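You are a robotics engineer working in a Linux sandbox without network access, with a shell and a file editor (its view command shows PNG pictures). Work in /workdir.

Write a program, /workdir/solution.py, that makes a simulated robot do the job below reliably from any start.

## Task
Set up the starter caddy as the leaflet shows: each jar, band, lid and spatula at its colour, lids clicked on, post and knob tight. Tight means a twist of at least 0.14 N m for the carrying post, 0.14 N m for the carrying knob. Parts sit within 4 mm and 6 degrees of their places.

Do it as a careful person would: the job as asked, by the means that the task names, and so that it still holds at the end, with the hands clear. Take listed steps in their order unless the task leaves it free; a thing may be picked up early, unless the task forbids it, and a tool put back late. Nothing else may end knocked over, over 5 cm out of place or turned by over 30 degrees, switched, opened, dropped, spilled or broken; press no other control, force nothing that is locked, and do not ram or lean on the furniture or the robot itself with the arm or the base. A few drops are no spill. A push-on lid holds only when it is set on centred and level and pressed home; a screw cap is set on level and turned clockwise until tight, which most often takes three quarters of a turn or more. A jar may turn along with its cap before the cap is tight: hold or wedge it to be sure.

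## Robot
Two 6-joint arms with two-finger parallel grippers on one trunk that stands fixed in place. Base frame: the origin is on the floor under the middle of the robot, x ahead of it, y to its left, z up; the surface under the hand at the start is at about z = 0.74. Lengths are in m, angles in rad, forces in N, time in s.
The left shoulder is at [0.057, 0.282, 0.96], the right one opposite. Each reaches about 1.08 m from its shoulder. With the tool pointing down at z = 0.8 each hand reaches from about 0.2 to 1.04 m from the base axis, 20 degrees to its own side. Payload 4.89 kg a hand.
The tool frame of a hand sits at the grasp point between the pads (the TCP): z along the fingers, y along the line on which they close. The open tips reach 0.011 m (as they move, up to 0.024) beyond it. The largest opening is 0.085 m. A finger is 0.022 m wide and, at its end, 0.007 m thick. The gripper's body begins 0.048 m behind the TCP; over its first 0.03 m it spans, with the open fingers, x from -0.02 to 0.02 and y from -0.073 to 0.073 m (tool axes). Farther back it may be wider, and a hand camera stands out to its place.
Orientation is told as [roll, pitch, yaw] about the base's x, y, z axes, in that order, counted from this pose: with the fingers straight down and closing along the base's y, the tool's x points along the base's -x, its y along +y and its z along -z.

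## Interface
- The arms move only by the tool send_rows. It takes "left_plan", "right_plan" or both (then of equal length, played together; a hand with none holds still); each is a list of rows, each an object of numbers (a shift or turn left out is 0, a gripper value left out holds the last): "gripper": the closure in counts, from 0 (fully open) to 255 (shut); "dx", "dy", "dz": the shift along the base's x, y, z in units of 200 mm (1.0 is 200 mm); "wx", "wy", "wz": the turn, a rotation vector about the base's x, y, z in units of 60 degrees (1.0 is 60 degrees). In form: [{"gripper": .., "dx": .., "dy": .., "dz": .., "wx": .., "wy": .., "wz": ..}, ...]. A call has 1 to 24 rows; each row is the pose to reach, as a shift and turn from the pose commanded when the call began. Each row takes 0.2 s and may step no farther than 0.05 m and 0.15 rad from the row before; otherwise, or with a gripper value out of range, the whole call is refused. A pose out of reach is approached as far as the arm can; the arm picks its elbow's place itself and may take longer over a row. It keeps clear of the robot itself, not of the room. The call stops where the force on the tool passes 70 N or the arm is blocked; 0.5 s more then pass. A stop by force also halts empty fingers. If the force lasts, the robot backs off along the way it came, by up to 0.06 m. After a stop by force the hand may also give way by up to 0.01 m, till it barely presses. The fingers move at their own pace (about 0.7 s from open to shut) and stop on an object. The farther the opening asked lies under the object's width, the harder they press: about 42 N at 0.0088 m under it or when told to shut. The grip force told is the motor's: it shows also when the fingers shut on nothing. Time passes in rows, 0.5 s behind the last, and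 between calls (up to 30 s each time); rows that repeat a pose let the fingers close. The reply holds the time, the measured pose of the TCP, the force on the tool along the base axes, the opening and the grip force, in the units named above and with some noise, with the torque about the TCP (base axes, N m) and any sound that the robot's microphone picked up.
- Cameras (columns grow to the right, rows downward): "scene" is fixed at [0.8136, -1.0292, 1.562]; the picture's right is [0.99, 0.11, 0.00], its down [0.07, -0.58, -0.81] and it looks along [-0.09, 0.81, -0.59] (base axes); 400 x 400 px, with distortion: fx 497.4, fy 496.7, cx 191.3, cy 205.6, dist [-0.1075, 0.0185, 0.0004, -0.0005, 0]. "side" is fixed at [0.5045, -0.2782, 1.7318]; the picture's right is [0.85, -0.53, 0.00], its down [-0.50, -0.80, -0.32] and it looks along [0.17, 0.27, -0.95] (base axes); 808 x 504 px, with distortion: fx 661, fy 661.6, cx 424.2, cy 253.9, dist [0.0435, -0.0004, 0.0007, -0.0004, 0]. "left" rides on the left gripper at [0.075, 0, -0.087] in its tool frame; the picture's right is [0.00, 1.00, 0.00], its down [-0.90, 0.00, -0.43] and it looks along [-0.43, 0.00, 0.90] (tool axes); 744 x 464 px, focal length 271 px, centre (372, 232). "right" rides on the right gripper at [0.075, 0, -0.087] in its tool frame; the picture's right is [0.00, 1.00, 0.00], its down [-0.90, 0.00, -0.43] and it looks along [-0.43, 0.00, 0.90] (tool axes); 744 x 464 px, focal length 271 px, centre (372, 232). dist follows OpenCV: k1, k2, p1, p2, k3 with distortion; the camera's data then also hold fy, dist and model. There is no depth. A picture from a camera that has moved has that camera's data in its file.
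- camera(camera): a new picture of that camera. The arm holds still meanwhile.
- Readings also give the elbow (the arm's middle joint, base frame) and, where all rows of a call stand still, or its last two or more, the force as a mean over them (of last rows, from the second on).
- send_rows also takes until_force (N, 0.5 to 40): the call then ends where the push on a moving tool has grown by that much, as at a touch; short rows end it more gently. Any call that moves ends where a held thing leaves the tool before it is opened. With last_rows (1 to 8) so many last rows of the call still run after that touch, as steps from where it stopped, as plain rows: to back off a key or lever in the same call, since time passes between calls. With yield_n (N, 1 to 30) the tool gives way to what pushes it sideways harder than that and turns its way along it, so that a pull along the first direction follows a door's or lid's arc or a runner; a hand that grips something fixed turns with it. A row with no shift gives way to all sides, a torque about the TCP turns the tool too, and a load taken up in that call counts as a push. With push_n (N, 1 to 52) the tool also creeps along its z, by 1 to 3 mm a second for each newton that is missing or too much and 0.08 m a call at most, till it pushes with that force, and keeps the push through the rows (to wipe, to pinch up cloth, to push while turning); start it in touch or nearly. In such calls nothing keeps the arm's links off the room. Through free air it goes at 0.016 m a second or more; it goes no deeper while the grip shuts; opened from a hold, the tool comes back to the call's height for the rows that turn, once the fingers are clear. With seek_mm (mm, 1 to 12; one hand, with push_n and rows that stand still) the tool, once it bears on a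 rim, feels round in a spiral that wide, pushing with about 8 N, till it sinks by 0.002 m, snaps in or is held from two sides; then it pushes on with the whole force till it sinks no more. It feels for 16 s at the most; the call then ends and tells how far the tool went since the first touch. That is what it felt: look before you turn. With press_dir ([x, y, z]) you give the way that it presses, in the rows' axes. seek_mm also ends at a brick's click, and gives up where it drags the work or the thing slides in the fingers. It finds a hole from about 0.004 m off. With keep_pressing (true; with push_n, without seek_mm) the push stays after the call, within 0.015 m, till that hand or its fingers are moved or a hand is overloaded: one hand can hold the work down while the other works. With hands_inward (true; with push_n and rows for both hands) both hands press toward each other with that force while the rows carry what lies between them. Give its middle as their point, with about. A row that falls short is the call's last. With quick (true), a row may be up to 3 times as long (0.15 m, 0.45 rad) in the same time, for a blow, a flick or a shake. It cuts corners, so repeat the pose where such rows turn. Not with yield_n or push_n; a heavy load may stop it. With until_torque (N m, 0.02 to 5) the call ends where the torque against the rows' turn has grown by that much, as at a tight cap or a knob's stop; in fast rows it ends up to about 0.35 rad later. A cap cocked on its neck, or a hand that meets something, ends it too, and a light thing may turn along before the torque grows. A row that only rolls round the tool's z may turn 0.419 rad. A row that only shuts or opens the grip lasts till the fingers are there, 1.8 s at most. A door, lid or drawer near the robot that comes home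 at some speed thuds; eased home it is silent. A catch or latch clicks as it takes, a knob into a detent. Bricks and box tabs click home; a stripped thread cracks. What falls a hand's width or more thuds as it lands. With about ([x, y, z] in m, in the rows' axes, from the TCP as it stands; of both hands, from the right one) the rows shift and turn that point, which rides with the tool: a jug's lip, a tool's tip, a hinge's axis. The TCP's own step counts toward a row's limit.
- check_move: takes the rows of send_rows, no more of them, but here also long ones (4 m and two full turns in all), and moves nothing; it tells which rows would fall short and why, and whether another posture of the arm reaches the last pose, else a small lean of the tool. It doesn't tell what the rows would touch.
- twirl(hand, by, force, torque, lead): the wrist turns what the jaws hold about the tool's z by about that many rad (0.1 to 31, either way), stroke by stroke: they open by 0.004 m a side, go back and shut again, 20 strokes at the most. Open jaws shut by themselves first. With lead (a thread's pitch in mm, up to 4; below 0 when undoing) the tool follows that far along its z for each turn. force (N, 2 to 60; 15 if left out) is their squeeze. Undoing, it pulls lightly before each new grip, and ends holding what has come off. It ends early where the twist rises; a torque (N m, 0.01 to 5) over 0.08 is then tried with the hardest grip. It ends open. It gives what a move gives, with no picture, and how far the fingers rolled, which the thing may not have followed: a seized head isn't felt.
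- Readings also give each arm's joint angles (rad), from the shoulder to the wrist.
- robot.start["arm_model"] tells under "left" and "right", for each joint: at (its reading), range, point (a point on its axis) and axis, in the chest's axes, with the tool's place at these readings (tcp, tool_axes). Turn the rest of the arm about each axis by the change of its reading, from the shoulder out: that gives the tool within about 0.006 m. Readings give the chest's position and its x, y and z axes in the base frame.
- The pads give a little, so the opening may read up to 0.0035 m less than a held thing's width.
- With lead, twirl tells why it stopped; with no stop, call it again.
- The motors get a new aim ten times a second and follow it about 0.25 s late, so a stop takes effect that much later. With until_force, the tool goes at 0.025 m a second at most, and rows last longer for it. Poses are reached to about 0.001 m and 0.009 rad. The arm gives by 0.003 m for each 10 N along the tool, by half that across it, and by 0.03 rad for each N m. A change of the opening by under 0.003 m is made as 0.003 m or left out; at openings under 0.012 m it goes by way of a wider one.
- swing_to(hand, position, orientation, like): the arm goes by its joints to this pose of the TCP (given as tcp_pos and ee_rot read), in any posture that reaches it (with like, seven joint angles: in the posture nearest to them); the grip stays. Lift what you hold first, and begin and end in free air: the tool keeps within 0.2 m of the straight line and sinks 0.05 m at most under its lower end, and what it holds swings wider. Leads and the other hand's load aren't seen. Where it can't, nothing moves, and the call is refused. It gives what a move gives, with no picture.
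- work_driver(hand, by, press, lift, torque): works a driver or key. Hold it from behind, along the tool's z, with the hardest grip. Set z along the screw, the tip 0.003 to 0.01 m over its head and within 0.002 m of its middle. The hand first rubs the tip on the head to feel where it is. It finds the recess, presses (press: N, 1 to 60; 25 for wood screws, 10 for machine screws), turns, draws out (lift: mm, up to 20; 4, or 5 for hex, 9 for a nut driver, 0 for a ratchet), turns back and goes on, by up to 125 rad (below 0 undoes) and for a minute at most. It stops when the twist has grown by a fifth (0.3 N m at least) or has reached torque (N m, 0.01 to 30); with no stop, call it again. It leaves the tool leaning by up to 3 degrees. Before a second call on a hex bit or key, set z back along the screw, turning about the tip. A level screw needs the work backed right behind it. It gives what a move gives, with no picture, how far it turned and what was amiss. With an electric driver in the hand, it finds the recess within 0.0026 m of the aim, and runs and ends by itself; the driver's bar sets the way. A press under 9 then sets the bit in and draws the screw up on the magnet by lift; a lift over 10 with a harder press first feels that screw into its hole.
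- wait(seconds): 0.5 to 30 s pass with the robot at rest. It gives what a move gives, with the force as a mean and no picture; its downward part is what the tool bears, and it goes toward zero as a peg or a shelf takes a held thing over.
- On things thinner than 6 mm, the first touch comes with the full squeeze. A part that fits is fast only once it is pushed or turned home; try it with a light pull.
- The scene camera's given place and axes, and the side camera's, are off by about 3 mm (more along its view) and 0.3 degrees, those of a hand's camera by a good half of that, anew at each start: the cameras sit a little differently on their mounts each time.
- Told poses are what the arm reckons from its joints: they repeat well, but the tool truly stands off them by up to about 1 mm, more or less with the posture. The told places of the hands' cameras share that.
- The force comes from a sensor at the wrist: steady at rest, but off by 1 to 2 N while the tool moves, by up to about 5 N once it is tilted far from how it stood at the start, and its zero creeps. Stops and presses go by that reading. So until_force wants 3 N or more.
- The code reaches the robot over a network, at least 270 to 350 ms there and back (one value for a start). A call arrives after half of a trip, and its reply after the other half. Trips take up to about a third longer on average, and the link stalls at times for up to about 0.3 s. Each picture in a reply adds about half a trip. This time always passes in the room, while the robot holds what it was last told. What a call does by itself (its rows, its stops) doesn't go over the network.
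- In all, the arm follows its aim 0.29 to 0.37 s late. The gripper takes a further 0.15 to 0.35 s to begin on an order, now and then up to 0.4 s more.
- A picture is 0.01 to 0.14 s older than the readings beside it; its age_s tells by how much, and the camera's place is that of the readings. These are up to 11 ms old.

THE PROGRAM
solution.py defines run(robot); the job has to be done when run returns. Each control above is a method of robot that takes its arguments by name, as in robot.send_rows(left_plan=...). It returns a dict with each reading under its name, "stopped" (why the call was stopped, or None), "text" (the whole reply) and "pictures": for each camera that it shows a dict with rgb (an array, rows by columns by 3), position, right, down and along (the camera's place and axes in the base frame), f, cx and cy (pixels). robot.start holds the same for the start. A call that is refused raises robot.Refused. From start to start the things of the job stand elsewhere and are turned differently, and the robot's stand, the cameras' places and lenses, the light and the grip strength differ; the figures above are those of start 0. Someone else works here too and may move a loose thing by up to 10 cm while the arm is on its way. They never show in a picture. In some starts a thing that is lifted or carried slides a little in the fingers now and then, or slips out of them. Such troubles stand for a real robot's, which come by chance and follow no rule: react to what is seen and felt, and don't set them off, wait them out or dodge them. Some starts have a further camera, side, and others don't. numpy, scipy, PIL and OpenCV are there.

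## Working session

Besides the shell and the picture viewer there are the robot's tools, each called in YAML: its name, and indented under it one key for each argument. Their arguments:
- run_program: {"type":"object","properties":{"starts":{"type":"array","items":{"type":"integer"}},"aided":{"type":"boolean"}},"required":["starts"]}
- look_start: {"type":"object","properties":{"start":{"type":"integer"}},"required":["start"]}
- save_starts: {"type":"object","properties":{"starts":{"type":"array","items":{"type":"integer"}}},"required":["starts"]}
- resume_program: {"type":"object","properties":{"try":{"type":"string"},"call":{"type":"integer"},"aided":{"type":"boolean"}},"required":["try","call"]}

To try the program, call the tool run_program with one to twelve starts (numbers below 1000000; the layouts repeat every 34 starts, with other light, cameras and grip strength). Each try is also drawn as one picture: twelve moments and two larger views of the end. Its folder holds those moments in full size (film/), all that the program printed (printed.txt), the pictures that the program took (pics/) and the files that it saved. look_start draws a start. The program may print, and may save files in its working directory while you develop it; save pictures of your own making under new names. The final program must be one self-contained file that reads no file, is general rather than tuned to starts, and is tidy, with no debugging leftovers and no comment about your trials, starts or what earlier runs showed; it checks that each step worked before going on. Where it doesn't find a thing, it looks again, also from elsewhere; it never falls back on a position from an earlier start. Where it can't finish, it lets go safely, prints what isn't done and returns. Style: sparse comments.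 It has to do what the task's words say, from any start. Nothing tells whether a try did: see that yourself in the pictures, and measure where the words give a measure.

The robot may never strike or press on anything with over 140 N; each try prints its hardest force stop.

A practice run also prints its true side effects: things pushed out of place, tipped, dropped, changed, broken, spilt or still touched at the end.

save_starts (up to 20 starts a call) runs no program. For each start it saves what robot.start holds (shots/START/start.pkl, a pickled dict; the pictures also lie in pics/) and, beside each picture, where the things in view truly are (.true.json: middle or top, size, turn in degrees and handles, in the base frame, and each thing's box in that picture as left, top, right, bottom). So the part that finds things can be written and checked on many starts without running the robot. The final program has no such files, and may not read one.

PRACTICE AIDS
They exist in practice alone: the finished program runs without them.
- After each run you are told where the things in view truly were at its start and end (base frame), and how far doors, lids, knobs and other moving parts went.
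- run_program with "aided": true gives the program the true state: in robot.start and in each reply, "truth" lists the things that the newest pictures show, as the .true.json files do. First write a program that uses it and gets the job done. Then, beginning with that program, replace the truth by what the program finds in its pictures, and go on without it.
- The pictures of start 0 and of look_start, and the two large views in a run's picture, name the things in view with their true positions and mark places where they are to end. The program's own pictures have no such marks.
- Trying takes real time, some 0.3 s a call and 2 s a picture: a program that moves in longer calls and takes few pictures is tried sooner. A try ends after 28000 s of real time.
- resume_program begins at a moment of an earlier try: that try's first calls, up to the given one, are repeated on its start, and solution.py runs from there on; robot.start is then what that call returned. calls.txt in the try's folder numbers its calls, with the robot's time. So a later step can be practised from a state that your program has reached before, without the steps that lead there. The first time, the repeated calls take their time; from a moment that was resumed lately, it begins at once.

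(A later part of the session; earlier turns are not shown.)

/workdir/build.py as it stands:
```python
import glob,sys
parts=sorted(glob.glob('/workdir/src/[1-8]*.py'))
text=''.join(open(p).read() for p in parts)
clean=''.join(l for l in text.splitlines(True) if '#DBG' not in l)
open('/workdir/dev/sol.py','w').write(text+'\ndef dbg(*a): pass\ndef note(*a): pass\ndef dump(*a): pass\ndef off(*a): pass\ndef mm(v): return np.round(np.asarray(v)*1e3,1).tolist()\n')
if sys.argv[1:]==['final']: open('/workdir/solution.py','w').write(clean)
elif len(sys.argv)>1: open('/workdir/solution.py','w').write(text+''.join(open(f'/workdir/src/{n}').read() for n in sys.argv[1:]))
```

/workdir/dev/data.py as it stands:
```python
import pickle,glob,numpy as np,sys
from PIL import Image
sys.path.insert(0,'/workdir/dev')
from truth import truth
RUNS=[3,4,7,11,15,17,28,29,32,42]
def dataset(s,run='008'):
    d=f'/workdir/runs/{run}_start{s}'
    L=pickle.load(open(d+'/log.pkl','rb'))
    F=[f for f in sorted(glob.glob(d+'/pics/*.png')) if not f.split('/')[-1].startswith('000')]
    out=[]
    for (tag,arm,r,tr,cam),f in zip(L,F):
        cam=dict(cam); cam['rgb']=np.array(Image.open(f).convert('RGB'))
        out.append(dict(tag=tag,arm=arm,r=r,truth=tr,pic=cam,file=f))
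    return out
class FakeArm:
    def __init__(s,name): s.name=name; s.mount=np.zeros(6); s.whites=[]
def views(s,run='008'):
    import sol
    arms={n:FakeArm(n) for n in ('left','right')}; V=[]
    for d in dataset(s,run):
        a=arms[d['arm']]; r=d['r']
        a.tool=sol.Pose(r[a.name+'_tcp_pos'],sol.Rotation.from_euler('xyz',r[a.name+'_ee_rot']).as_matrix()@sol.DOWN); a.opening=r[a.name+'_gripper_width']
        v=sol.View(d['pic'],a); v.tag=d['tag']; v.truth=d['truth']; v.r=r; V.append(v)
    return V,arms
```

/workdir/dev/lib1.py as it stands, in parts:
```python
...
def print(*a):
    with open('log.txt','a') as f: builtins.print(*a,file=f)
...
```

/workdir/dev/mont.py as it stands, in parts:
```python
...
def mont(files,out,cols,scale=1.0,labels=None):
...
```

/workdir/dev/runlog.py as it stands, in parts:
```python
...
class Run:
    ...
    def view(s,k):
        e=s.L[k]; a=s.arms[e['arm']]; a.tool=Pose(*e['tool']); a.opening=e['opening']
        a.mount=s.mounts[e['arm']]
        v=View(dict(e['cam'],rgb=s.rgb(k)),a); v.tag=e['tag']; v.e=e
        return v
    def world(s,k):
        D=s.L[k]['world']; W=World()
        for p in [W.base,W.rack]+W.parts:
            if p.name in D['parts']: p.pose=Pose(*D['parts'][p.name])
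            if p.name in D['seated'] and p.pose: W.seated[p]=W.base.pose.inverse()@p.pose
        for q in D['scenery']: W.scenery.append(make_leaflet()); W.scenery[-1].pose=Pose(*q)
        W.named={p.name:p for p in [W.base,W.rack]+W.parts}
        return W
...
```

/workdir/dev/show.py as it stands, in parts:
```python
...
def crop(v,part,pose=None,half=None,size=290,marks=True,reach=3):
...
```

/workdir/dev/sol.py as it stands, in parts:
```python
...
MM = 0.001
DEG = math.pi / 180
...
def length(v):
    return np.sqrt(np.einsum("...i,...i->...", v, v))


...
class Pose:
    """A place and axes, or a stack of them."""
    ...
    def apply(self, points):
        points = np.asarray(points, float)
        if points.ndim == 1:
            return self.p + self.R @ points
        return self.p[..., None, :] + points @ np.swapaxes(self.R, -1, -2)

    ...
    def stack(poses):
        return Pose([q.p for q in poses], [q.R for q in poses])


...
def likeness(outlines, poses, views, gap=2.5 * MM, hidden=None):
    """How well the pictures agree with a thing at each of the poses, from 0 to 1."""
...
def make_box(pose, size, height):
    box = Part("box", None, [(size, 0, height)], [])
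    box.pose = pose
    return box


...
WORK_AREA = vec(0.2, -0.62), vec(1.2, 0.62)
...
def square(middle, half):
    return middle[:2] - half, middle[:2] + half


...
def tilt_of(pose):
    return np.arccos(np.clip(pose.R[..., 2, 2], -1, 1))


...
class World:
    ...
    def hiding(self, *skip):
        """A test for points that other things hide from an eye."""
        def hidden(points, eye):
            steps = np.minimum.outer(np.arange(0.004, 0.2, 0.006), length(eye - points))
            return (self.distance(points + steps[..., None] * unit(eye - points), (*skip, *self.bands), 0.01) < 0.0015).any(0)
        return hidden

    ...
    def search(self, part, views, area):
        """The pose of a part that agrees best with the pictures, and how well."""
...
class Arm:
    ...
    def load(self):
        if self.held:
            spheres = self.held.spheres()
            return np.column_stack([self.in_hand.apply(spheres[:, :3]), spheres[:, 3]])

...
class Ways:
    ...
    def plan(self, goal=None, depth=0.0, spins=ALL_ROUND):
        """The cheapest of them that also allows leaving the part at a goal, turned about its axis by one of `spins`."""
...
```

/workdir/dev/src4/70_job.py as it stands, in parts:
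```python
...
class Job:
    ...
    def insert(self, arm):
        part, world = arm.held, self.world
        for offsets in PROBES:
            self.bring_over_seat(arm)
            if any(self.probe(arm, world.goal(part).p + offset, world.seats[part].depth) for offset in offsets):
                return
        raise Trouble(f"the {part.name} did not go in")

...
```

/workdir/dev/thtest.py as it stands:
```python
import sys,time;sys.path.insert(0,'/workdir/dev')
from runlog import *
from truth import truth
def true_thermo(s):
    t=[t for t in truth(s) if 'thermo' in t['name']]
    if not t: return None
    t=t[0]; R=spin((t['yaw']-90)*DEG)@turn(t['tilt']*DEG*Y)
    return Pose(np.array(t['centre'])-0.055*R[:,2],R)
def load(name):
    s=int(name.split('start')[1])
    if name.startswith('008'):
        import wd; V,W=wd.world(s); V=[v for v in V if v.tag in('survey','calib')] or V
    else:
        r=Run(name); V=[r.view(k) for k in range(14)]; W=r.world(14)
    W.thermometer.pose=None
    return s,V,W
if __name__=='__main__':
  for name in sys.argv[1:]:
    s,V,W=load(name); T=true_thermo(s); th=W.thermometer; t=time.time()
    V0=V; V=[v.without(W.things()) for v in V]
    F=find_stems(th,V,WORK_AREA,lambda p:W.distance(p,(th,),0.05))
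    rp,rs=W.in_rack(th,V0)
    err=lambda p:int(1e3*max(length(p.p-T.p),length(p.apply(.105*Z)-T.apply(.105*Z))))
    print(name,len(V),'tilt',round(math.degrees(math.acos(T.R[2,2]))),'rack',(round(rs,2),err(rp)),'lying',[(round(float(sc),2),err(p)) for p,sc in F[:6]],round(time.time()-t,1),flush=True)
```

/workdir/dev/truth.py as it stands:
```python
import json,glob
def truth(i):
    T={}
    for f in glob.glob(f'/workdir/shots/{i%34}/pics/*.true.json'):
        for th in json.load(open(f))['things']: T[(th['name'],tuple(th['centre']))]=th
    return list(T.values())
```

```bash
cd /workdir && grep -c "after" runs/01[23]*/log.txt | head -3; python - <<'EOF'
import pickle,glob
for d in sorted(glob.glob('/workdir/runs/013*')):
    L=pickle.load(open(d+'/log.pkl','rb'))
    print(d[-7:],[(k,e['tag']) for k,e in enumerate(L) if 'after' in e['tag']][:12])
EOF
```

```text
runs/012_start12/log.txt:0
runs/012_start2/log.txt:0
runs/012_start6/log.txt:0
start35 []
start37 []
start38 []
start43 []
start48 []
start54 []
start56 []
start58 []
start61 []
start65 []
start66 []
start68 []
```

```bash
cd /workdir && python - <<'EOF'
import pickle,glob
for d in sorted(glob.glob('/workdir/runs/013*')):
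    L=pickle.load(open(d+'/log.pkl','rb'))
    print(d[-7:],len(L),sorted(set(e['tag'].split(' ')[0] for e in L)))
EOF
grep -H TROUBLE runs/013*/log.txt | cut -c1-170; ls -la runs/013_start48 | head; git -C /workdir status 2>/dev/null | head -3
```

```text
start35 109 ['calib', 'done', 'lifted', 'over', 'sight', 'sight2', 'stand', 'survey']
start37 31 ['calib', 'done', 'lifted', 'over', 'sight', 'sight2', 'stand', 'survey']
start38 104 ['calib', 'done', 'lifted', 'over', 'sight', 'sight2', 'stand', 'survey']
start43 81 ['calib', 'done', 'lifted', 'over', 'sight', 'sight2', 'stand', 'survey']
start48 77 ['calib', 'done', 'lifted', 'over', 'sight', 'sight2', 'stand', 'survey']
start54 60 ['calib', 'done', 'lifted', 'over', 'sight', 'sight2', 'stand', 'survey']
start56 107 ['calib', 'done', 'lifted', 'over', 'sight', 'sight2', 'stand', 'survey']
start58 104 ['calib', 'done', 'lifted', 'over', 'sight', 'sight2', 'stand', 'survey']
start61 59 ['calib', 'done', 'lifted', 'over', 'sight', 'sight2', 'stand', 'survey']
start65 52 ['calib', 'done', 'lifted', 'over', 'sight', 'sight2', 'stand', 'survey']
start66 69 ['calib', 'done', 'lifted', 'over', 'sight', 'sight2', 'stand', 'survey']
start68 97 ['calib', 'done', 'lifted', 'over', 'sight', 'sight2', 'stand', 'survey']
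runs/013_start35/log.txt:TROUBLE the thermometer did not go in [657.3, 54.5, 770.4]
runs/013_start37/log.txt:TROUBLE the green jar slipped out of the fingers [577.5, 57.4, 791.6]
runs/013_start43/log.txt:TROUBLE the blue spatula did not go in [702.7, -102.2, 771.0]
runs/013_start48/log.txt:TROUBLE the blue spatula slipped out of the fingers [705.0, 46.3, 780.8]
runs/013_start54/log.txt:TROUBLE the left arm fell short: out of reach [662.8, 29.1, 816.3]
runs/013_start61/log.txt:TROUBLE the left arm fell short: out of reach [623.2, 182.9, 833.7]
runs/013_start65/log.txt:TROUBLE the right arm fell short: out of reach [726.5, 3.1, 834.3]
runs/013_start66/log.txt:TROUBLE the left arm fell short: out of reach [816.8, -11.0, 816.3]
runs/013_start68/log.txt:TROUBLE no way to take the thermometer [776.8, -360.8, 741.4]
total 1692
drwxr-xr-x  4 agent agent    4096 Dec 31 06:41 .
drwxr-xr-x 38 agent agent    4096 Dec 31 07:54 ..
-rw-r--r--  1 agent agent    9679 Jan  1  1970 calls.txt
drwxr-xr-x  2 agent agent    4096 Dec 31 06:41 film
-rw-r--r--  1 agent agent 1292365 Jan  1  1970 film.png
-rw-r--r--  1 agent agent  305616 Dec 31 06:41 log.pkl
-rw-r--r--  1 agent agent   11272 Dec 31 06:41 log.txt
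drwxr-xr-x  2 agent agent    4096 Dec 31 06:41 pics
-rw-r--r--  1 agent agent     301 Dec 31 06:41 printed.txt
```

```bash
cd /workdir && cat > dev/thtest2.py <<'EOF'
import sys,time;sys.path.insert(0,'/workdir/dev')
from thtest import *
import sol
for name in sys.argv[1:]:
    if name=='v': sol.dbg=print; continue
    s,V,W=load(name); T=true_thermo(s); th=W.thermometer; t=time.time()
    W.scenery.append(make_box(W.rack.pose @ Pose((0.16, -0.045, 0)), (0.1, 0.155), 0.07))
    err=lambda p:p and int(1e3*max(length(p.p-T.p),length(p.apply(.105*Z)-T.apply(.105*Z))))
    p,sc=W.search(th,V,WORK_AREA); t1=time.time()
    q,sc2=W.search(th,V,square(T.apply(.055*Z),0.17))
    print(name,'tilt',round(tilt_of(T)/DEG),round(sc,2),err(p),round(t1-t,1),'|',round(sc2,2),err(q),round(time.time()-t1,1),flush=True)
EOF
python dev/thtest2.py v 013_start35 013_start37 2>&1 | tail -50
```

```text
      cand 2 1.0 0.36 0.34 [659.9, 53.3, 746.0] 2
      cand 3 1.0 0.39 0.28 [924.8, -68.9, 746.0] 1
      cand 4 1.0 0.83 0.68 [807.4, -239.2, 739.7] 79
      cand 5 1.0 0.83 0.68 [807.4, -239.2, 739.7] 79
      cand 6 1.0 0.83 0.68 [807.4, -239.2, 739.7] 79
      cand 2 1.0 0.36 0.34 [659.9, 53.3, 746.0] 2
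      cand 3 1.0 0.39 0.28 [924.8, -68.9, 746.0] 1
      cand 4 1.0 0.83 0.68 [807.4, -239.2, 739.7] 79
      cand 5 1.0 0.84 0.67 [808.0, -238.6, 740.6] 80
      cand 6 1.0 0.84 0.67 [808.4, -238.4, 741.1] 80
      cand 7 0.54 0.54 0.32 [902.3, 26.2, 833.7] 143
      cand 8 0.9 0.55 0.33 [883.2, -62.4, 771.9] 99
      cand 9 0.83 0.55 0.31 [898.4, 23.2, 835.9] 143
      cand 10 0.35 0.56 0.37 [820.3, -33.2, 836.2] 144
      cand 11 0.86 0.56 0.3 [822.9, -51.3, 834.4] 143
      cand 12 0.73 0.59 0.35 [756.3, -92.3, 841.5] 152
013_start35 tilt 81 0.78 2 6.4 | 0.78 2 13.2
      cand 2 1.0 0.34 0.3 [616.9, -32.7, 746.0] 1
      cand 3 1.0 0.45 0.31 [904.4, -152.7, 746.0] 0
      cand 4 0.74 0.62 0.6 [985.3, -145.1, 752.5] 87
      cand 5 0.32 0.57 0.5 [1215.2, -373.3, 753.9] 88
      cand 6 1.0 0.56 0.54 [998.7, -141.2, 742.6] 82
      cand 2 1.0 0.34 0.3 [616.9, -32.7, 746.0] 1
      cand 3 1.0 0.45 0.31 [904.4, -152.7, 746.0] 0
      cand 4 1.0 0.64 0.66 [985.4, -146.1, 740.7] 81
      cand 5 1.0 0.64 0.66 [985.4, -146.1, 740.7] 81
      cand 6 0.74 0.62 0.6 [985.3, -145.0, 752.3] 87
      cand 7 0.9 0.47 0.27 [797.6, -146.5, 837.7] 142
      cand 8 0.9 0.49 0.31 [866.3, -54.5, 836.6] 143
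      cand 9 0.9 0.47 0.35 [793.8, -127.4, 834.6] 141
      cand 10 0.9 0.23 0.27 [912.2, -91.4, 821.1] 129
      cand 11 0.9 0.29 0.33 [956.9, -160.9, 760.5] 91
      cand 12 0.66 0.26 0.28 [969.1, -136.3, 818.7] 132
013_start37 tilt 81 0.55 14 6.6 | 0.65 2 12.3
```

```bash
cd /workdir && python build.py 90_debug.py
```

```text
(no output)
```

run_program:
  starts: [35,37]
  aided: true

```text
start 35: the program ran to its end; ended at 2552 s after 1027 calls; force stops 0; side effects: none; picture: runs/015_start35/film.png
truly, at the start (base frame, m): caddy base middle [0.703, 0.097, 0.76], turned -44.0 degrees; rye starter jar middle [0.515, 0.067, 0.779], turned 153.0 degrees; level band middle [0.789, -0.068, 0.746], turned -26.0 degrees; jar spatula middle [0.876, -0.114, 0.812], turned -45.0 degrees; wheat starter jar middle [0.769, 0.297, 0.779], turned 81.0 degrees; level band middle [0.603, -0.053, 0.746], turned -166.0 degrees; jar spatula middle [0.965, -0.025, 0.812], turned -45.0 degrees; spelt starter jar middle [0.514, 0.219, 0.779], turned 40.0 degrees; level band middle [0.943, 0.069, 0.746], turned -39.0 degrees; jar spatula middle [0.817, -0.173, 0.812], turned -45.0 degrees; barley starter jar middle [0.627, 0.292, 0.779], turned 84.0 degrees; level band middle [0.868, 0.005, 0.746], turned -40.0 degrees; jar spatula middle [0.906, -0.084, 0.812], turned -45.0 degrees; long thermometer middle [0.764, -0.209, 0.75], turned -126.0 degrees; marker pen middle [0.846, -0.144, 0.81], turned -45.0 degrees; jar lid middle [0.645, 0.475, 0.748], turned -34.0 degrees
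truly, at the end (base frame, m): caddy base middle [0.703, 0.097, 0.76], turned -44.0 degrees; rye starter jar middle [0.696, 0.162, 0.789], turned 163.0 degrees; level band middle [0.696, 0.163, 0.796], turned 43.0 degrees; jar spatula middle [0.659, 0.199, 0.812], turned -45.0 degrees; wheat starter jar middle [0.768, 0.093, 0.789], turned 30.0 degrees; level band middle [0.768, 0.093, 0.796], turned -96.0 degrees; jar spatula middle [0.807, 0.056, 0.812], turned -45.0 degrees; spelt starter jar middle [0.639, 0.101, 0.789], turned 40.0 degrees; level band middle [0.638, 0.101, 0.796], turned -39.0 degrees; jar spatula middle [0.601, 0.139, 0.812], turned -45.0 degrees; barley starter jar middle [0.711, 0.032, 0.789], turned 44.0 degrees; level band middle [0.711, 0.031, 0.796], turned -150.0 degrees; jar spatula middle [0.749, -0.004, 0.812], turned -45.0 degrees; long thermometer middle [0.665, 0.052, 0.801], turned -150.0 degrees; marker pen middle [0.746, 0.141, 0.81], turned -25.0 degrees; jar lid middle [0.696, 0.162, 0.823], turned -84.0 degrees
Not done: the red jar (the red jar was not found).

start 37: the program ran to its end; ended at 2057 s after 838 calls; force stops 0; side effects: none; picture: runs/015_start37/film.png
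truly, at the start (base frame, m): caddy base middle [0.661, 0.011, 0.76], turned -45.0 degrees; rye starter jar middle [0.455, -0.007, 0.779], turned 16.0 degrees; level band middle [0.736, -0.195, 0.746], turned -58.0 degrees; jar spatula middle [0.841, -0.22, 0.812], turned -45.0 degrees; wheat starter jar middle [0.616, 0.234, 0.779], turned -145.0 degrees; level band middle [0.631, -0.162, 0.746], turned -22.0 degrees; jar spatula middle [0.93, -0.131, 0.812], turned -45.0 degrees; spelt starter jar middle [0.477, 0.092, 0.779], turned -41.0 degrees; level band middle [0.858, 0.018, 0.746], turned 17.0 degrees; jar spatula middle [0.781, -0.279, 0.812], turned -45.0 degrees; barley starter jar middle [0.544, 0.2, 0.779], turned -45.0 degrees; level band middle [0.816, -0.095, 0.746], turned 11.0 degrees; jar spatula middle [0.87, -0.19, 0.812], turned -45.0 degrees; long thermometer middle [1.035, -0.125, 0.75], turned 111.0 degrees; marker pen middle [0.811, -0.249, 0.81], turned -45.0 degrees; jar lid middle [0.593, 0.361, 0.748], turned 86.0 degrees
truly, at the end (base frame, m): caddy base middle [0.66, 0.011, 0.76], turned -45.0 degrees; rye starter jar middle [0.656, 0.076, 0.789], turned 37.0 degrees; level band middle [0.656, 0.076, 0.796], turned -18.0 degrees; jar spatula middle [0.617, 0.113, 0.812], turned -45.0 degrees; wheat starter jar middle [0.725, 0.005, 0.789], turned -145.0 degrees; level band middle [0.725, 0.005, 0.796], turned 12.0 degrees; jar spatula middle [0.762, -0.033, 0.812], turned -45.0 degrees; spelt starter jar middle [0.594, 0.016, 0.789], turned -39.0 degrees; level band middle [0.595, 0.017, 0.796], turned 37.0 degrees; jar spatula middle [0.558, 0.055, 0.812], turned -46.0 degrees; barley starter jar middle [0.666, -0.054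, 0.789], turned -46.0 degrees; level band middle [0.665, -0.054, 0.796], turned 42.0 degrees; jar spatula middle [0.702, -0.092, 0.812], turned -46.0 degrees; long thermometer middle [1.035, -0.125, 0.75], turned 111.0 degrees; marker pen middle [0.704, 0.054, 0.81], turned -25.0 degrees; jar lid middle [0.656, 0.076, 0.823], turned 127.0 degrees
Not done: the blue jar (the blue jar was not found).
Not done: the green jar (the green jar was not found).
Not done: the thermometer (no hand can take the thermometer).
```

```bash
cd /workdir && grep -v "cand\|^found\|gripped\|  base" runs/015_start35/log.txt | cut -c1-190 | head -230
```

```text
base 0.58 leaflets 2
calib right [-0.4, -0.3, 1.3, -1.6, 4.1, 2.3] [703.6, 97.5, 740.0]
calib left [-1.1, -0.2, 1.5, 0.1, -1.9, -0.7] [702.5, 96.6, 740.0]
guess thermometer 0.79 [806.5, -240.2, 738.7]
  locate thermometer [762.9, -208.4, 755.0] [14, 15, 16] 0.74 [808.9, -237.5, 741.2]
  close [14, 15, 16, 17, 18] 0.75 [809.8, -237.1, 742.1] 81 TRUE-est [-0.7, -2.2, -0.4] tilt 81
post t 114 left lean 45 w 22.0 40.0 cost 3.6 
  sight 19 0.84 0.77 [-0.2, -1.0, 0.0] tilt [1.8, 0.6]
  hold 21 0.81 [0.6, -0.6, -0.6] 0.1 
  hold 22 0.83 [0.1, -0.0, -0.1] 0.0 
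  probe [0.0, 0.0] [-0.0, 0.1] 4 True height 0.1 of 9.0 [0.4, 0.8] [1.8, 3.9, 2.4]
  confirm post 23 0.75 0.68 [0.7, -0.5, 0.2] [-8.4, 9.3] 
 fasten post t 165 left lean 0 cost 0.0
  twirl 245 [703.2, 98.9, 883.5] ['fingers rolled: 17.244', 'strokes: 7']
  slow 0.5 []
  slow -0.36 ['stopped in row 8 (left hand): the torque grew by the amount asked; the commanded pose is now the measured one']
  twirl 284 [703.8, 98.6, 884.2] ['fingers rolled: 0.0', 'strokes: 2', 'stopped: the twist at the wrist rose to the torque asked for']
  confirm post 25 0.73 0.83 [0.3, 0.2, 0.1] [5.1, -1.3] 
knob t 288 left lean 0 w 34.0 52.0 cost 0.0 
  sight 26 0.87 0.96 [-0.5, -0.4, 0.0] tilt [0.0, 0.0]
  hold 27 0.92 [-0.2, -0.6, -0.1] 0.0 
  hold 28 0.46 [0.0, -0.1, -0.0] 0.0 
  probe [0.0, 0.0] [-0.2, -0.6] 4 True height 0.3 of 4.7 [0.1, -0.4] [0.5, 1.2, 0.4]
  confirm knob 29 0.27 0.65 [0.3, -0.0, 0.3] [2.0, -2.5] 
 fasten knob t 328 left lean 0 cost 0.0
  twirl 413 [703.5, 98.3, 924.9] ['fingers rolled: 18.047', 'strokes: 7']
  twirl 480 [702.5, 97.9, 922.1] ['fingers rolled: 16.057', 'strokes: 6']
  slow 0.5 []
  slow 0.5 []
  slow 0.5 []
  twirl 529 [703.2, 97.8, 922.1] ['fingers rolled: 0.209', 'strokes: 1']
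  twirl 543 [703.1, 98.0, 922.1] ['fingers rolled: 0.017', 'strokes: 2', 'stopped: the twist at the wrist rose to the torque asked for']
  confirm knob 31 0.26 0.69 [0.3, 0.2, 0.0] [3.6, 3.6] 
blue jar t 547 left lean 0 w 48.0 66.0 cost 0.6 
  sight 32 0.53 0.87 [-0.3, -0.3, 0.0] tilt [0.0, 0.0]
  hold 33 0.88 [-0.5, -0.5, -0.0] 0.0 TRUE-est [1.0, 0.7, 0.2] tilt 0
  hold 34 0.43 [-0.1, -0.1, -0.0] 0.0 TRUE-est [0.6, 0.3, -0.1] tilt 0
  probe [0.0, 0.0] [-0.0, -0.2] 4 True height 0.1 of 18.0 [0.2, -0.0] [0.8, 1.0, 1.4]
  confirm blue jar 35 0.45 0.3 [-0.4, -0.3, 0.0] [-0.6, -0.3] TRUE-est [1.8, 0.0, -0.0] tilt 0
green jar t 585 left lean 15 w 48.0 66.0 cost 0.6 
  sight 36 0.75 0.92 [-0.8, -0.8, 0.0] tilt [0.0, 0.0]
  hold 37 0.92 [-0.2, -0.7, -0.0] 0.0 TRUE-est [1.0, -0.2, 0.4] tilt 0
  hold 38 0.69 [-0.0, -0.2, -0.0] 0.0 TRUE-est [0.1, 0.8, 0.4] tilt 0
  probe [0.0, 0.0] [-0.4, -0.2] 4 True height 0.4 of 18.0 [0.3, -0.3] [1.1, 1.4, 2.2]
  confirm green jar 39 0.55 0.25 [-0.2, -0.5, -0.0] [-0.7, -1.9] TRUE-est [1.6, -0.2, 0.0] tilt 0
yellow jar t 634 left lean 0 w 48.0 66.0 cost 0.6 
  sight 40 0.6 0.61 [-0.9, -0.4, 0.0] tilt [0.0, 0.0]
  hold 41 0.78 [-0.1, -0.8, -0.0] 0.0 TRUE-est [0.4, 0.7, 0.2] tilt 0
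  hold 42 0.76 [-0.1, 0.0, 0.4] 0.0 TRUE-est [0.3, 0.6, 0.1] tilt 0
  probe [0.0, 0.0] [0.3, -0.2] 4 True height -0.6 of 18.0 [0.5, -0.1] [0.8, 1.1, 1.6]
  confirm yellow jar 43 0.67 0.62 [0.6, 0.0, -0.0] [6.8, 2.8] TRUE-est [0.9, 0.1, 0.0] tilt 0
red jar t 678 left lean 0 w 48.0 66.0 cost 0.7 
  sight 44 0.15 0.39 [1.7, -1.1, 0.0] tilt [0.0, 0.0]
TROUBLE the red jar is not where it was
  locate red jar [513.6, 66.6, 755.0] [45, 46, 47] 0.5 [514.0, 66.8, 740.0]
  close [45, 46, 47, 48, 49] 0.61 [513.9, 66.8, 740.0] 0 TRUE-est [1.1, 0.2, 0.0] tilt 0
red jar t 706 left lean 15 w 48.0 66.0 cost 0.7 
  sight 50 0.35 0.4 [0.2, 0.3, 0.0] tilt [0.0, 0.0]
  hold 51 0.4 [0.4, -0.5, -0.0] 0.0 TRUE-est [-0.4, 0.4, 0.2] tilt 0
  hold 52 0.82 [0.2, -0.3, -0.0] 0.0 TRUE-est [0.7, 0.4, 0.3] tilt 0
  probe [0.0, 0.0] [-0.3, 0.4] 4 True height -0.2 of 18.0 [0.3, 0.0] [0.4, 1.7, 2.0]
  confirm red jar 53 0.47 0.4 [-0.6, -0.2, -0.0] [-2.0, 0.2] TRUE-est [1.7, -0.1, 0.0] tilt 0
blue band t 750 left lean 0 w 58.0 76.0 cost 2.0 
  sight 54 0.8 0.72 [0.3, 0.0, 0.0] tilt [0.0, 0.0]
  hold 55 0.85 [0.1, -0.6, -0.1] 0.0 TRUE-est [0.8, -0.4, -0.1] tilt 0
  hold 56 0.87 [-0.0, -0.0, -0.0] 0.0 TRUE-est [0.3, 0.8, 0.2] tilt 0
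  probe [0.0, 0.0] [0.4, 0.1] 4 True height 0.2 of 38.0 [0.4, 0.2] [1.4, 1.0, 1.7]
  confirm blue band 57 0.55 0.65 [0.7, -1.2, -0.0] [9.7, 0.9] TRUE-est [0.4, 0.2, 0.0] tilt 0
green band t 801 left lean 15 w 58.0 76.0 cost 2.2 
  sight 58 0.89 0.9 [-0.2, -0.3, 0.0] tilt [0.0, 0.0]
  hold 59 0.91 [0.1, -0.6, -0.0] 0.0 TRUE-est [0.7, 0.2, -0.2] tilt 0
  hold 60 0.88 [-0.0, -0.1, -0.0] 0.0 TRUE-est [0.9, -0.1, 0.4] tilt 0
  probe [0.0, 0.0] [-0.1, 0.1] 4 True height -0.2 of 38.0 [0.2, -0.4] [1.5, 2.2, 2.9]
  confirm green band 61 0.66 0.71 [0.2, -0.3, -0.4] [-10.5, -1.6] TRUE-est [0.5, 0.6, 0.4] tilt 0
yellow band t 854 left lean 0 w 58.0 76.0 cost 1.3 
  sight 62 0.84 0.84 [0.1, -0.4, 0.0] tilt [0.0, 0.0]
  hold 63 0.78 [0.2, -0.6, -0.0] 0.0 TRUE-est [0.6, -0.2, -0.2] tilt 0
  hold 64 0.83 [0.0, -0.0, -0.0] 0.0 TRUE-est [0.7, 0.1, 0.3] tilt 1
  probe [0.0, 0.0] [-0.1, 0.1] 4 True height 35.3 of 38.0 [0.6, -0.1] [1.3, 0.8, 0.7]
  probe [0.0, 0.0] [-0.1, 0.1] 7 True height 0.2 of 38.0 [0.1, 0.2] [1.3, 1.0, 1.8]
  confirm yellow band 65 0.7 0.5 [-0.3, -0.2, -0.0] [-1.9, -1.5] TRUE-est [0.6, 0.3, 0.0] tilt 0
red band t 904 left lean 0 w 58.0 76.0 cost 1.4 
  sight 66 0.74 0.7 [0.0, -0.4, 0.0] tilt [0.0, 0.0]
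  hold 67 0.77 [0.2, -0.6, -0.1] 0.0 TRUE-est [0.7, 0.4, -0.6] tilt 0
  hold 68 0.77 [0.0, -0.1, -0.0] 0.0 TRUE-est [1.0, 0.4, 0.6] tilt 0
  probe [0.0, 0.0] [-0.1, -0.0] 4 True height 35.3 of 38.0 [0.4, 0.0] [1.1, 0.7, 0.8]
  probe [0.0, 0.0] [-0.1, -0.0] 7 True height -0.0 of 38.0 [-0.1, 0.3] [1.6, 0.9, 2.1]
  confirm red band 69 0.73 0.52 [-1.0, 0.0, -0.4] [-2.8, 2.6] TRUE-est [0.4, -0.0, 0.4] tilt 0
blue lid t 963 left lean 0 w 55.0 73.0 cost 1.7 
  sight 70 0.82 0.88 [0.2, -0.5, 0.0] tilt [0.0, 0.0]
  hold 71 0.92 [-0.6, -0.5, 0.1] 0.0 
  hold 72 0.69 [-0.1, -0.1, 0.1] 0.0 
  probe [0.0, 0.0] [-0.2, 0.0] 4 True height -0.3 of 11.7 [-0.2, -0.2] [1.2, 0.9, 2.3]
  confirm blue lid 73 0.6 0.61 [0.2, -0.5, -0.4] [4.7, -4.3] 
 fasten blue lid t 999 left lean 0 cost 0.7
    ! 1010 left ['heard: snap', 'stopped in row 22 (left hand): the force on the tool changed by as much as was asked; the commanded pose now l']
  press 20 [0.5, -0.1, -6.5] heard: snap
  confirm blue lid 75 0.54 0.56 [0.3, -0.6, -0.5] [6.2, -3.6] 
green lid t 1012 left lean 0 w 55.0 73.0 cost 1.7 
  sight 76 0.81 0.82 [-0.5, -0.9, 0.0] tilt [0.0, 0.0]
  hold 77 0.92 [-0.3, -0.6, 0.1] 0.0 
  hold 78 0.85 [-0.0, -0.1, -0.0] 0.0 
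  probe [0.0, 0.0] [-0.2, -0.2] 4 True height 9.7 of 11.7 [0.4, -0.2] [1.2, 1.2, 0.8]
  probe [0.0, 0.0] [-0.2, -0.2] 7 True height -0.2 of 11.7 [0.8, -0.2] [1.2, 1.1, 1.7]
  confirm green lid 79 0.71 0.71 [0.0, -0.7, -0.5] [3.2, 3.0] 
 fasten green lid t 1057 left lean 0 cost 0.7
  press 20 [0.3, 0.0, -5.2] 
    ! 1075 left ['heard: snap', 'stopped in row 22 (left hand): the force on the tool changed by as much as was asked; the commanded pose now l']
  press 40 [0.5, 0.1, -6.3] heard: snap
  confirm green lid 81 0.67 0.53 [0.2, -0.9, -0.4] [5.5, -0.6] 
yellow lid t 1077 left lean 0 w 55.0 73.0 cost 1.7 
  sight 82 0.84 0.78 [0.7, 0.2, 0.0] tilt [0.0, 0.0]
  hold 83 0.96 [-0.2, -0.5, 0.1] 0.0 
  hold 84 0.87 [-0.1, -0.1, 0.1] 0.0 
  probe [0.0, 0.0] [0.4, -0.2] 4 True height 0.4 of 11.7 [0.1, -0.5] [0.6, 1.1, 1.9]
  confirm yellow lid 85 0.59 0.58 [-0.1, -0.4, -0.1] [2.3, -3.9] 
 fasten yellow lid t 1121 left lean 0 cost 0.7
    ! 1133 left ['heard: snap', 'stopped in row 23 (left hand): the force on the tool changed by as much as was asked; the commanded pose now l']
  press 20 [0.2, 0.1, -6.4] heard: snap
  confirm yellow lid 87 0.52 0.43 [-0.4, -0.2, -0.3] [-1.6, -1.9] 
red lid t 1135 left lean 0 w 55.0 73.0 cost 1.7 
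  sight 88 0.81 0.78 [0.5, 0.1, 0.0] tilt [0.0, 0.0]
  hold 89 0.9 [-0.8, -0.5, 0.2] 0.0 TRUE-est [0.4, 0.1, 0.3] tilt 0
  hold 90 0.8 [0.0, -0.1, 0.0] 0.0 TRUE-est [0.1, 0.4, 0.3] tilt 0
  probe [0.0, 0.0] [0.0, 0.2] 4 True height -0.3 of 11.7 [0.0, 0.3] [1.3, 1.6, 1.4]
  confirm red lid 91 0.69 0.72 [-0.1, 0.1, -0.0] [0.1, 0.1] TRUE-est [0.2, -0.1, -0.3] tilt 0
 fasten red lid t 1175 left lean 0 cost 0.7
    ! 1186 left ['heard: snap', 'stopped in row 21 (left hand): the force on the tool changed by as much as was asked; the commanded pose now l']
  press 20 [-0.7, -0.2, -6.5] heard: snap
  confirm red lid 93 0.59 0.52 [-0.3, -0.2, -0.8] [3.7, -2.3] TRUE-est [0.4, 0.2, -0.5] tilt 0
blue spatula t 1188 right lean 15 w 21.0 39.0 cost 1.3 
  sight 94 0.91 0.88 [1.7, 0.3, 0.0] tilt [-1.8, 0.3]
  hold 96 0.84 [0.0, 1.4, 0.1] 0.6 TRUE-est [-0.7, -0.8, 0.9] tilt 0
  hold 97 0.91 [-0.1, 0.1, 0.0] 0.1 TRUE-est [-1.2, -1.3, 0.3] tilt 0
  probe [0.0, 0.0] [0.0, 0.6] 4 True height -0.2 of 22.0 [0.4, 1.1] [-1.6, 0.8, 1.1]
  confirm blue spatula 98 0.78 0.81 [0.3, 0.1, -0.1] [1.5, -3.2] TRUE-est [0.1, -0.4, 0.1] tilt 0
green spatula t 1238 right lean 0 w 21.0 39.0 cost 0.6 
  sight 99 0.94 0.95 [0.8, 0.5, 0.0] tilt [0.8, -0.5]
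  hold 101 0.94 [-0.2, 0.3, -0.0] 0.1 TRUE-est [-0.3, -0.4, -0.1] tilt 0
  hold 102 0.91 [-0.0, 0.1, 0.1] 0.0 TRUE-est [-0.9, -0.3, 0.3] tilt 0
  probe [0.0, 0.0] [0.5, -0.2] 4 True height -0.2 of 22.0 [0.8, 0.4] [-1.0, 0.4, 0.7]
  confirm green spatula 103 0.89 0.95 [-0.0, -0.2, 0.1] [7.4, 2.0] TRUE-est [0.3, -0.3, -0.1] tilt 0
yellow spatula t 1292 right lean 22 w 21.0 39.0 cost 2.0 
  sight 104 0.94 0.96 [0.1, 0.1, 0.0] tilt [-0.7, 0.5]
  hold 106 0.98 [-0.7, 1.6, 0.2] 0.6 TRUE-est [-0.4, -1.4, 0.1] tilt 0
  hold 107 0.85 [-0.1, -0.0, 0.1] 0.1 TRUE-est [-1.1, -1.3, 0.6] tilt 0
  probe [0.0, 0.0] [-0.2, -0.2] 4 True height -0.0 of 22.0 [-0.2, 0.8] [-2.1, 0.5, 1.3]
  confirm yellow spatula 108 0.87 0.91 [0.0, 0.1, -0.1] [-1.7, -8.1] TRUE-est [0.2, -0.1, 0.1] tilt 0
red spatula t 1337 right lean 7 w 21.0 39.0 cost 0.9 
  sight 109 0.93 0.93 [1.1, 0.5, 0.0] tilt [-1.6, 0.0]
  hold 111 0.92 [-0.0, 1.6, -0.1] 0.7 TRUE-est [-0.4, -0.6, 0.3] tilt 0
  hold 112 0.99 [-0.1, -0.2, 0.0] 0.2 TRUE-est [-0.9, -1.4, 0.5] tilt 0
  probe [0.0, 0.0] [0.4, 0.1] 4 True height -0.0 of 22.0 [0.3, 0.6] [-1.2, 0.3, 1.0]
  confirm red spatula 113 0.83 0.83 [0.2, -0.1, 0.1] [1.6, -2.1] TRUE-est [0.1, -0.5, -0.1] tilt 0
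pen t 1385 right lean 7 w 14.0 32.0 cost 0.4 
  sight 114 0.83 0.92 [1.0, 0.6, 0.0] tilt [2.1, 0.0]
  hold 116 0.92 [-0.5, 0.5, -0.0] 0.0 TRUE-est [-0.8, -1.4, -0.2] tilt 0
  hold 117 0.31 [-0.0, -0.0, -0.0] 0.0 TRUE-est [-0.7, -1.4, 0.1] tilt 0
  probe [0.0, 0.0] [0.7, -0.3] 4 True height 0.2 of 22.0 [0.8, 0.3] [-1.3, 0.2, 1.2]
  confirm pen 118 0.38 0.96 [-0.0, -0.1, 0.2] [1.3, -5.4] TRUE-est [-0.8, -1.2, -0.2] tilt 0
thermometer t 1446 right lean 38 w 36.0 54.0 cost 2.8 
  sight 119 0.84 0.74 [0.4, -0.6, -1.0] tilt [-812.4, 561.5]
  hold 121 0.42 [-0.2, 0.5, -0.0] 0.0 TRUE-est [-1.1, -2.9, 0.6] tilt 81
  hold 122 0.51 [-0.1, 0.6, -0.1] 0.0 TRUE-est [-1.8, -2.7, -0.4] tilt 2
  probe [0.0, 0.0] [0.3, -0.2] 4 True height 0.8 of 22.0 [0.5, 0.4] [-3.1, -0.6, 2.5]
  confirm thermometer 123 0.69 0.52 [-0.2, -0.0, 0.2] [6.6, 8.6] TRUE-est [3.7, -1.8, -0.2] tilt 6
  confirm post 124 0.53 0.61 [-0.1, -0.2, 1.1] [-0.2, 3.3] 
  confirm knob 124 0.7 0.64 [0.1, -0.1, -0.2] [7.2, 1.1] 
  confirm blue jar 124 0.22 0.46 [-0.3, 0.2, -0.0] [-4.7, 0.9] TRUE-est [1.0, -1.4, 0.0] tilt 0
  confirm green jar 124 0.39 0.41 [-1.1, -0.4, -0.0] [-11.5, -1.3] TRUE-est [2.0, -1.1, 0.0] tilt 0
  confirm yellow jar 124 0.22 0.66 [-0.1, -0.3, -0.0] [-1.4, -1.2] TRUE-est [-0.7, -0.3, 0.0] tilt 0
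  confirm red jar 124 0.17 0.49 [0.2, 0.2, -0.0] [4.6, 4.5] TRUE-est [-1.2, -1.5, 0.0] tilt 0
TROUBLE the red jar is not in its seat
  confirm blue band 124 0.69 0.58 [0.4, -0.8, 0.3] [-0.6, -9.6] TRUE-est [-0.0, -1.4, -0.3] tilt 0
  confirm green band 124 0.55 0.58 [0.1, -0.5, 0.1] [-3.9, -1.8] TRUE-est [-0.7, -1.1, -0.1] tilt 0
  confirm yellow band 124 0.6 0.57 [-0.1, -0.5, -0.9] [-13.2, -7.5] TRUE-est [-0.7, -0.2, 0.9] tilt 0
  confirm red band 124 0.68 0.57 [-0.5, -0.0, 0.4] [-6.2, 7.4] TRUE-est [-0.3, -0.1, -0.4] tilt 0
  confirm blue lid 124 0.78 0.72 [0.3, -0.5, -1.0] [-4.9, -2.0] 
  confirm green lid 124 0.8 0.8 [0.3, -0.7, -1.1] [4.3, -5.2] 
  confirm yellow lid 124 0.68 0.84 [-0.2, -0.5, -1.1] [-2.3, 1.4] 
  confirm red lid 124 0.89 0.86 [-0.4, -0.3, -1.2] [5.8, -5.0] TRUE-est [-0.5, -0.7, -0.1] tilt 0
  confirm blue spatula 124 0.82 0.75 [0.5, 0.1, -0.5] [3.0, -2.0] TRUE-est [-0.4, -0.4, 0.5] tilt 0
  confirm green spatula 124 0.88 0.85 [0.4, 0.3, 0.0] [1.3, -1.6] TRUE-est [0.2, -0.5, -0.0] tilt 0
  confirm yellow spatula 124 0.79 0.79 [0.1, -0.0, -0.2] [1.6, -0.3] TRUE-est [-0.2, -0.9, 0.2] tilt 0
  confirm red spatula 124 0.78 0.8 [0.2, -0.1, -0.3] [4.0, -0.3] TRUE-est [-0.1, -0.7, 0.3] tilt 0
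  confirm pen 124 0.55 0.89 [-0.1, -0.6, 0.6] [2.5, -3.0] TRUE-est [-0.8, -1.1, -0.6] tilt 0
  confirm thermometer 124 0.58 0.46 [0.3, 0.3, -0.0] [5.7, 4.2] TRUE-est [3.7, -2.0, 0.0] tilt 6
  locate red jar [696.8, 163.1, 783.0] [128, 129, 130] 0.0 None
  locate red jar [600.0, 180.0, 755.0] [131, 132, 133] 0.02 [712.3, 154.8, 757.7]
  locate red jar [800.0, 180.0, 755.0] [134, 135, 136] 0.0 None
  locate red jar [600.0, -20.0, 755.0] [137, 138, 139] 0.04 [694.4, 143.2, 782.5]
  locate red jar [800.0, -20.0, 755.0] [140, 141, 142] 0.06 [692.4, 157.8, 767.9]
  locate red jar [600.0, 380.0, 755.0] [143, 144, 145] 0.12 [606.4, 218.3, 825.3]
  locate red jar [800.0, 380.0, 755.0] [146, 147, 148] 0.0 None
  locate red jar [400.0, 180.0, 755.0] [149, 150, 151] 0.0 None
  locate red jar [1000.0, 180.0, 755.0] [152, 153, 154] 0.0 None
  locate red jar [400.0, -20.0, 755.0] [155, 156, 157] 0.0 None
  locate red jar [1000.0, -20.0, 787.0] [158, 159, 160] 0.01 [1157.0, -149.8, 797.5]
  locate red jar [400.0, 380.0, 755.0] [161, 162, 163] 0.0 None
  locate red jar [600.0, -220.0, 755.0] [164, 165, 166] 0.0 None
  locate red jar [800.0, -220.0, 755.0] [167, 168, 169] 0.06 [961.2, -139.6, 881.3]
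  locate red jar [600.0, 580.0, 755.0] [170, 171, 172] 0.0 None
  locate red jar [800.0, 580.0, 755.0] [173, 174, 175] 0.0 None
  locate red jar [1000.0, -220.0, 755.0] [176, 177, 178] 0.26 [1134.3, -330.3, 768.8]
  locate red jar [200.0, 180.0, 755.0] [179, 180, 181] 0.0 None
  locate red jar [1200.0, -20.0, 755.0] [182, 183, 184] 0.04 [1036.6, -183.8, 883.0]
  locate red jar [800.0, -420.0, 755.0] [185, 186, 187] 0.03 [891.5, -353.4, 823.3]
TROUBLE the red jar was not found
  locate red jar [696.8, 163.1, 783.0] [188, 189, 190] 0.0 None
  locate red jar [600.0, 180.0, 755.0] [191, 192, 193] 0.03 [732.9, 190.1, 740.0]
  locate red jar [800.0, 180.0, 755.0] [194, 195, 196] 0.01 [691.9, 156.7, 744.5]
  locate red jar [600.0, -20.0, 755.0] [197, 198, 199] 0.0 None
  locate red jar [800.0, -20.0, 755.0] [200, 201, 202] 0.01 [710.1, 161.4, 771.1]
  locate red jar [600.0, 380.0, 755.0] [203, 204, 205] 0.06 [616.6, 215.7, 820.0]
  locate red jar [800.0, 380.0, 755.0] [206, 207, 208] 0.0 None
  locate red jar [400.0, 180.0, 755.0] [209, 210, 211] 0.0 None
  locate red jar [1000.0, 180.0, 755.0] [212, 213, 214] 0.0 None
  locate red jar [400.0, -20.0, 755.0] [215, 216, 217] 0.0 None
  locate red jar [1000.0, -20.0, 787.0] [218, 219, 220] 0.0 None
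  locate red jar [400.0, 380.0, 755.0] [221, 222, 223] 0.0 None
  locate red jar [600.0, -220.0, 755.0] [224, 225, 226] 0.0 None
  locate red jar [800.0, -220.0, 755.0] [227, 228, 229] 0.04 [974.6, -145.5, 876.8]
  locate red jar [600.0, 580.0, 755.0] [230, 231, 232] 0.0 None
  locate red jar [800.0, 580.0, 755.0] [233, 234, 235] 0.0 None
  locate red jar [1000.0, -220.0, 755.0] [236, 237, 238] 0.26 [1135.5, -345.6, 774.5]
  locate red jar [200.0, 180.0, 755.0] [239, 240, 241] 0.0 None
  locate red jar [1200.0, -20.0, 755.0] [242, 243, 244] 0.05 [1087.4, -190.1, 832.0]
  locate red jar [800.0, -420.0, 755.0] [245, 246, 247] 0.0 None
TROUBLE the red jar was not found
  confirm post 248 0.53 0.58 [0.0, -0.4, 0.5] [-3.2, 5.4] 
```

```bash
cd /workdir
cat > /tmp/t.py <<'EOF'
import sys;sys.path.insert(0,'/workdir/dev')
from runlog import *
r=Run('015_start35'); ims=[]
for k,n in ((44,'red jar'),(50,'red jar'),(32,'blue jar'),(40,'yellow jar'),(29,'knob'),(31,'knob'),(118,'pen'),(123,'thermometer')):
    W=r.world(k); p=W.named[n]; v=r.view(k)
    ims.append(crop(v,p,size=300))
    print(k,n,[round(float(likeness([o],Pose.stack([p.pose]),[v],1.5*MM,W.hiding(p))[0]),2) for o in p.outlines if o.weight])
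mont(ims,'/tmp/a.png',4)
EOF
rm -f /tmp/a.png; python /tmp/t.py; grep -v "cand\|^found\|gripped\|  base\|locate" runs/015_start37/log.txt | cut -c1-170 | grep -n "TROUBLE\|thermo\|sight\|!\|SKIP\|missing" | head -70
```

```text
44 red jar [0.12, 0.65, 0.89]
50 red jar [0.22, 0.51, 0.89]
32 blue jar [0.6, 0.06, 0.89]
40 yellow jar [0.64, 0.34, 0.89]
29 knob [0.61, 0.89, 0.02]
31 knob [0.59, 0.84, 0.02]
118 pen [0.83, 0.13, 0.84, 0.13]
123 thermometer [0.89, 0.68, 0.74]
4:guess thermometer 0.62 [984.4, -146.9, 741.1]
7:  sight 19 0.83 0.76 [0.4, 0.5, 0.0] tilt [0.8, 0.5]
19:  sight 26 0.86 0.99 [-0.1, -0.3, 0.0] tilt [0.0, 0.0]
33:  sight 32 0.76 0.88 [-0.1, -0.3, 0.0] tilt [0.0, 0.0]
39:  sight 36 0.78 0.86 [-0.2, -0.4, 0.0] tilt [0.0, 0.0]
47:  sight 40 0.71 0.67 [-0.1, -0.1, 0.0] tilt [0.0, 0.0]
53:  sight 44 0.53 0.52 [-0.2, -0.2, 0.0] tilt [0.0, 0.0]
59:  sight 48 0.84 0.81 [0.1, -0.0, 0.0] tilt [0.0, 0.0]
65:  sight 52 0.88 0.88 [0.0, 0.4, 0.0] tilt [0.0, 0.0]
71:  sight 56 0.88 0.77 [-1.0, -2.0, 0.0] tilt [0.0, 0.0]
77:  sight 60 0.85 0.87 [0.3, -0.2, 0.0] tilt [0.0, 0.0]
83:  sight 64 0.87 0.9 [-0.3, 0.1, 0.0] tilt [0.0, 0.0]
89:    ! 948 right ['heard: snap', 'stopped in row 21 (right hand): the force on the tool changed by as much as was asked; the commanded pose now ']
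93:  sight 70 0.88 0.91 [-0.2, -0.1, 0.0] tilt [0.0, 0.0]
101:    ! 1010 right ['heard: snap', 'stopped in row 21 (right hand): the force on the tool changed by as much as was asked; the commanded pose now ']
105:  sight 77 0.87 0.91 [-0.1, -0.2, 0.0] tilt [0.0, 0.0]
111:    ! 1065 right ['heard: snap', 'stopped in row 23 (right hand): the force on the tool changed by as much as was asked; the commanded pose now ']
115:  sight 83 0.78 0.74 [1.1, 0.2, 0.0] tilt [0.0, 0.0]
123:    ! 1136 left ['heard: snap', 'stopped in row 24 (left hand): the force on the tool changed by as much as was asked; the commanded pose now l']
127:  sight 89 0.93 0.91 [-4.0, 1.3, 0.0] tilt [-0.3, 0.4]
133:  sight 94 0.94 0.92 [-2.6, 0.9, 0.0] tilt [1.8, 1.5]
139:  sight 99 0.94 0.94 [-0.3, 0.1, 0.0] tilt [3.3, 2.5]
145:  sight 104 0.92 0.93 [-3.2, 0.8, 0.0] tilt [-1.3, 0.6]
151:  sight 109 0.7 0.82 [-2.8, 0.1, 0.0] tilt [3.7, 0.4]
156:TROUBLE no hand can take the thermometer
157:TROUBLE no hand can take the thermometer
177:TROUBLE no hand can take the thermometer
178:TROUBLE no hand can take the thermometer
182:TROUBLE the blue jar is not in its seat
184:TROUBLE the green jar is not in its seat
200:    ! 1663 left ['the left forearm leant on something, up to 24 N', 'stops so far: 1', 'stopped in row 11 (left hand): the arm was blocked; the commanded pose is now the 
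201:  LOOKS SKIPPED 1
202:    ! 1741 left ['the left wrist leant on something, up to 52 N', 'stops so far: 2', 'stopped in row 15 (left hand): the arm was blocked (hand on something outside); the 
203:  LOOKS SKIPPED 1
204:TROUBLE the blue jar was not found
205:    ! 1873 left ['left hand out of reach, approached as far as the arm can: row 15 (row 15: the arm would meet the other arm; sh', 'stops so far: 2']
206:    ! 1874 left ['left hand out of reach, approached as far as the arm can: row 1 (row 1: the arm would meet the other arm; shor', 'stops so far: 2']
207:  LOOKS SKIPPED 1
208:    ! 1974 left ['the left forearm leant on something, up to 133 N', 'hardest press of base, trunk or arm so far: 47 N', 'stops so far: 3', 'stopped in row 14 (left hand)
209:  LOOKS SKIPPED 1
210:    ! 2050 left ['the left wrist leant on something, up to 47 N', 'hardest press of base, trunk or arm so far: 47 N', 'stops so far: 4', 'stopped in row 15 (left hand): t
211:  LOOKS SKIPPED 1
212:TROUBLE the green jar was not found
```

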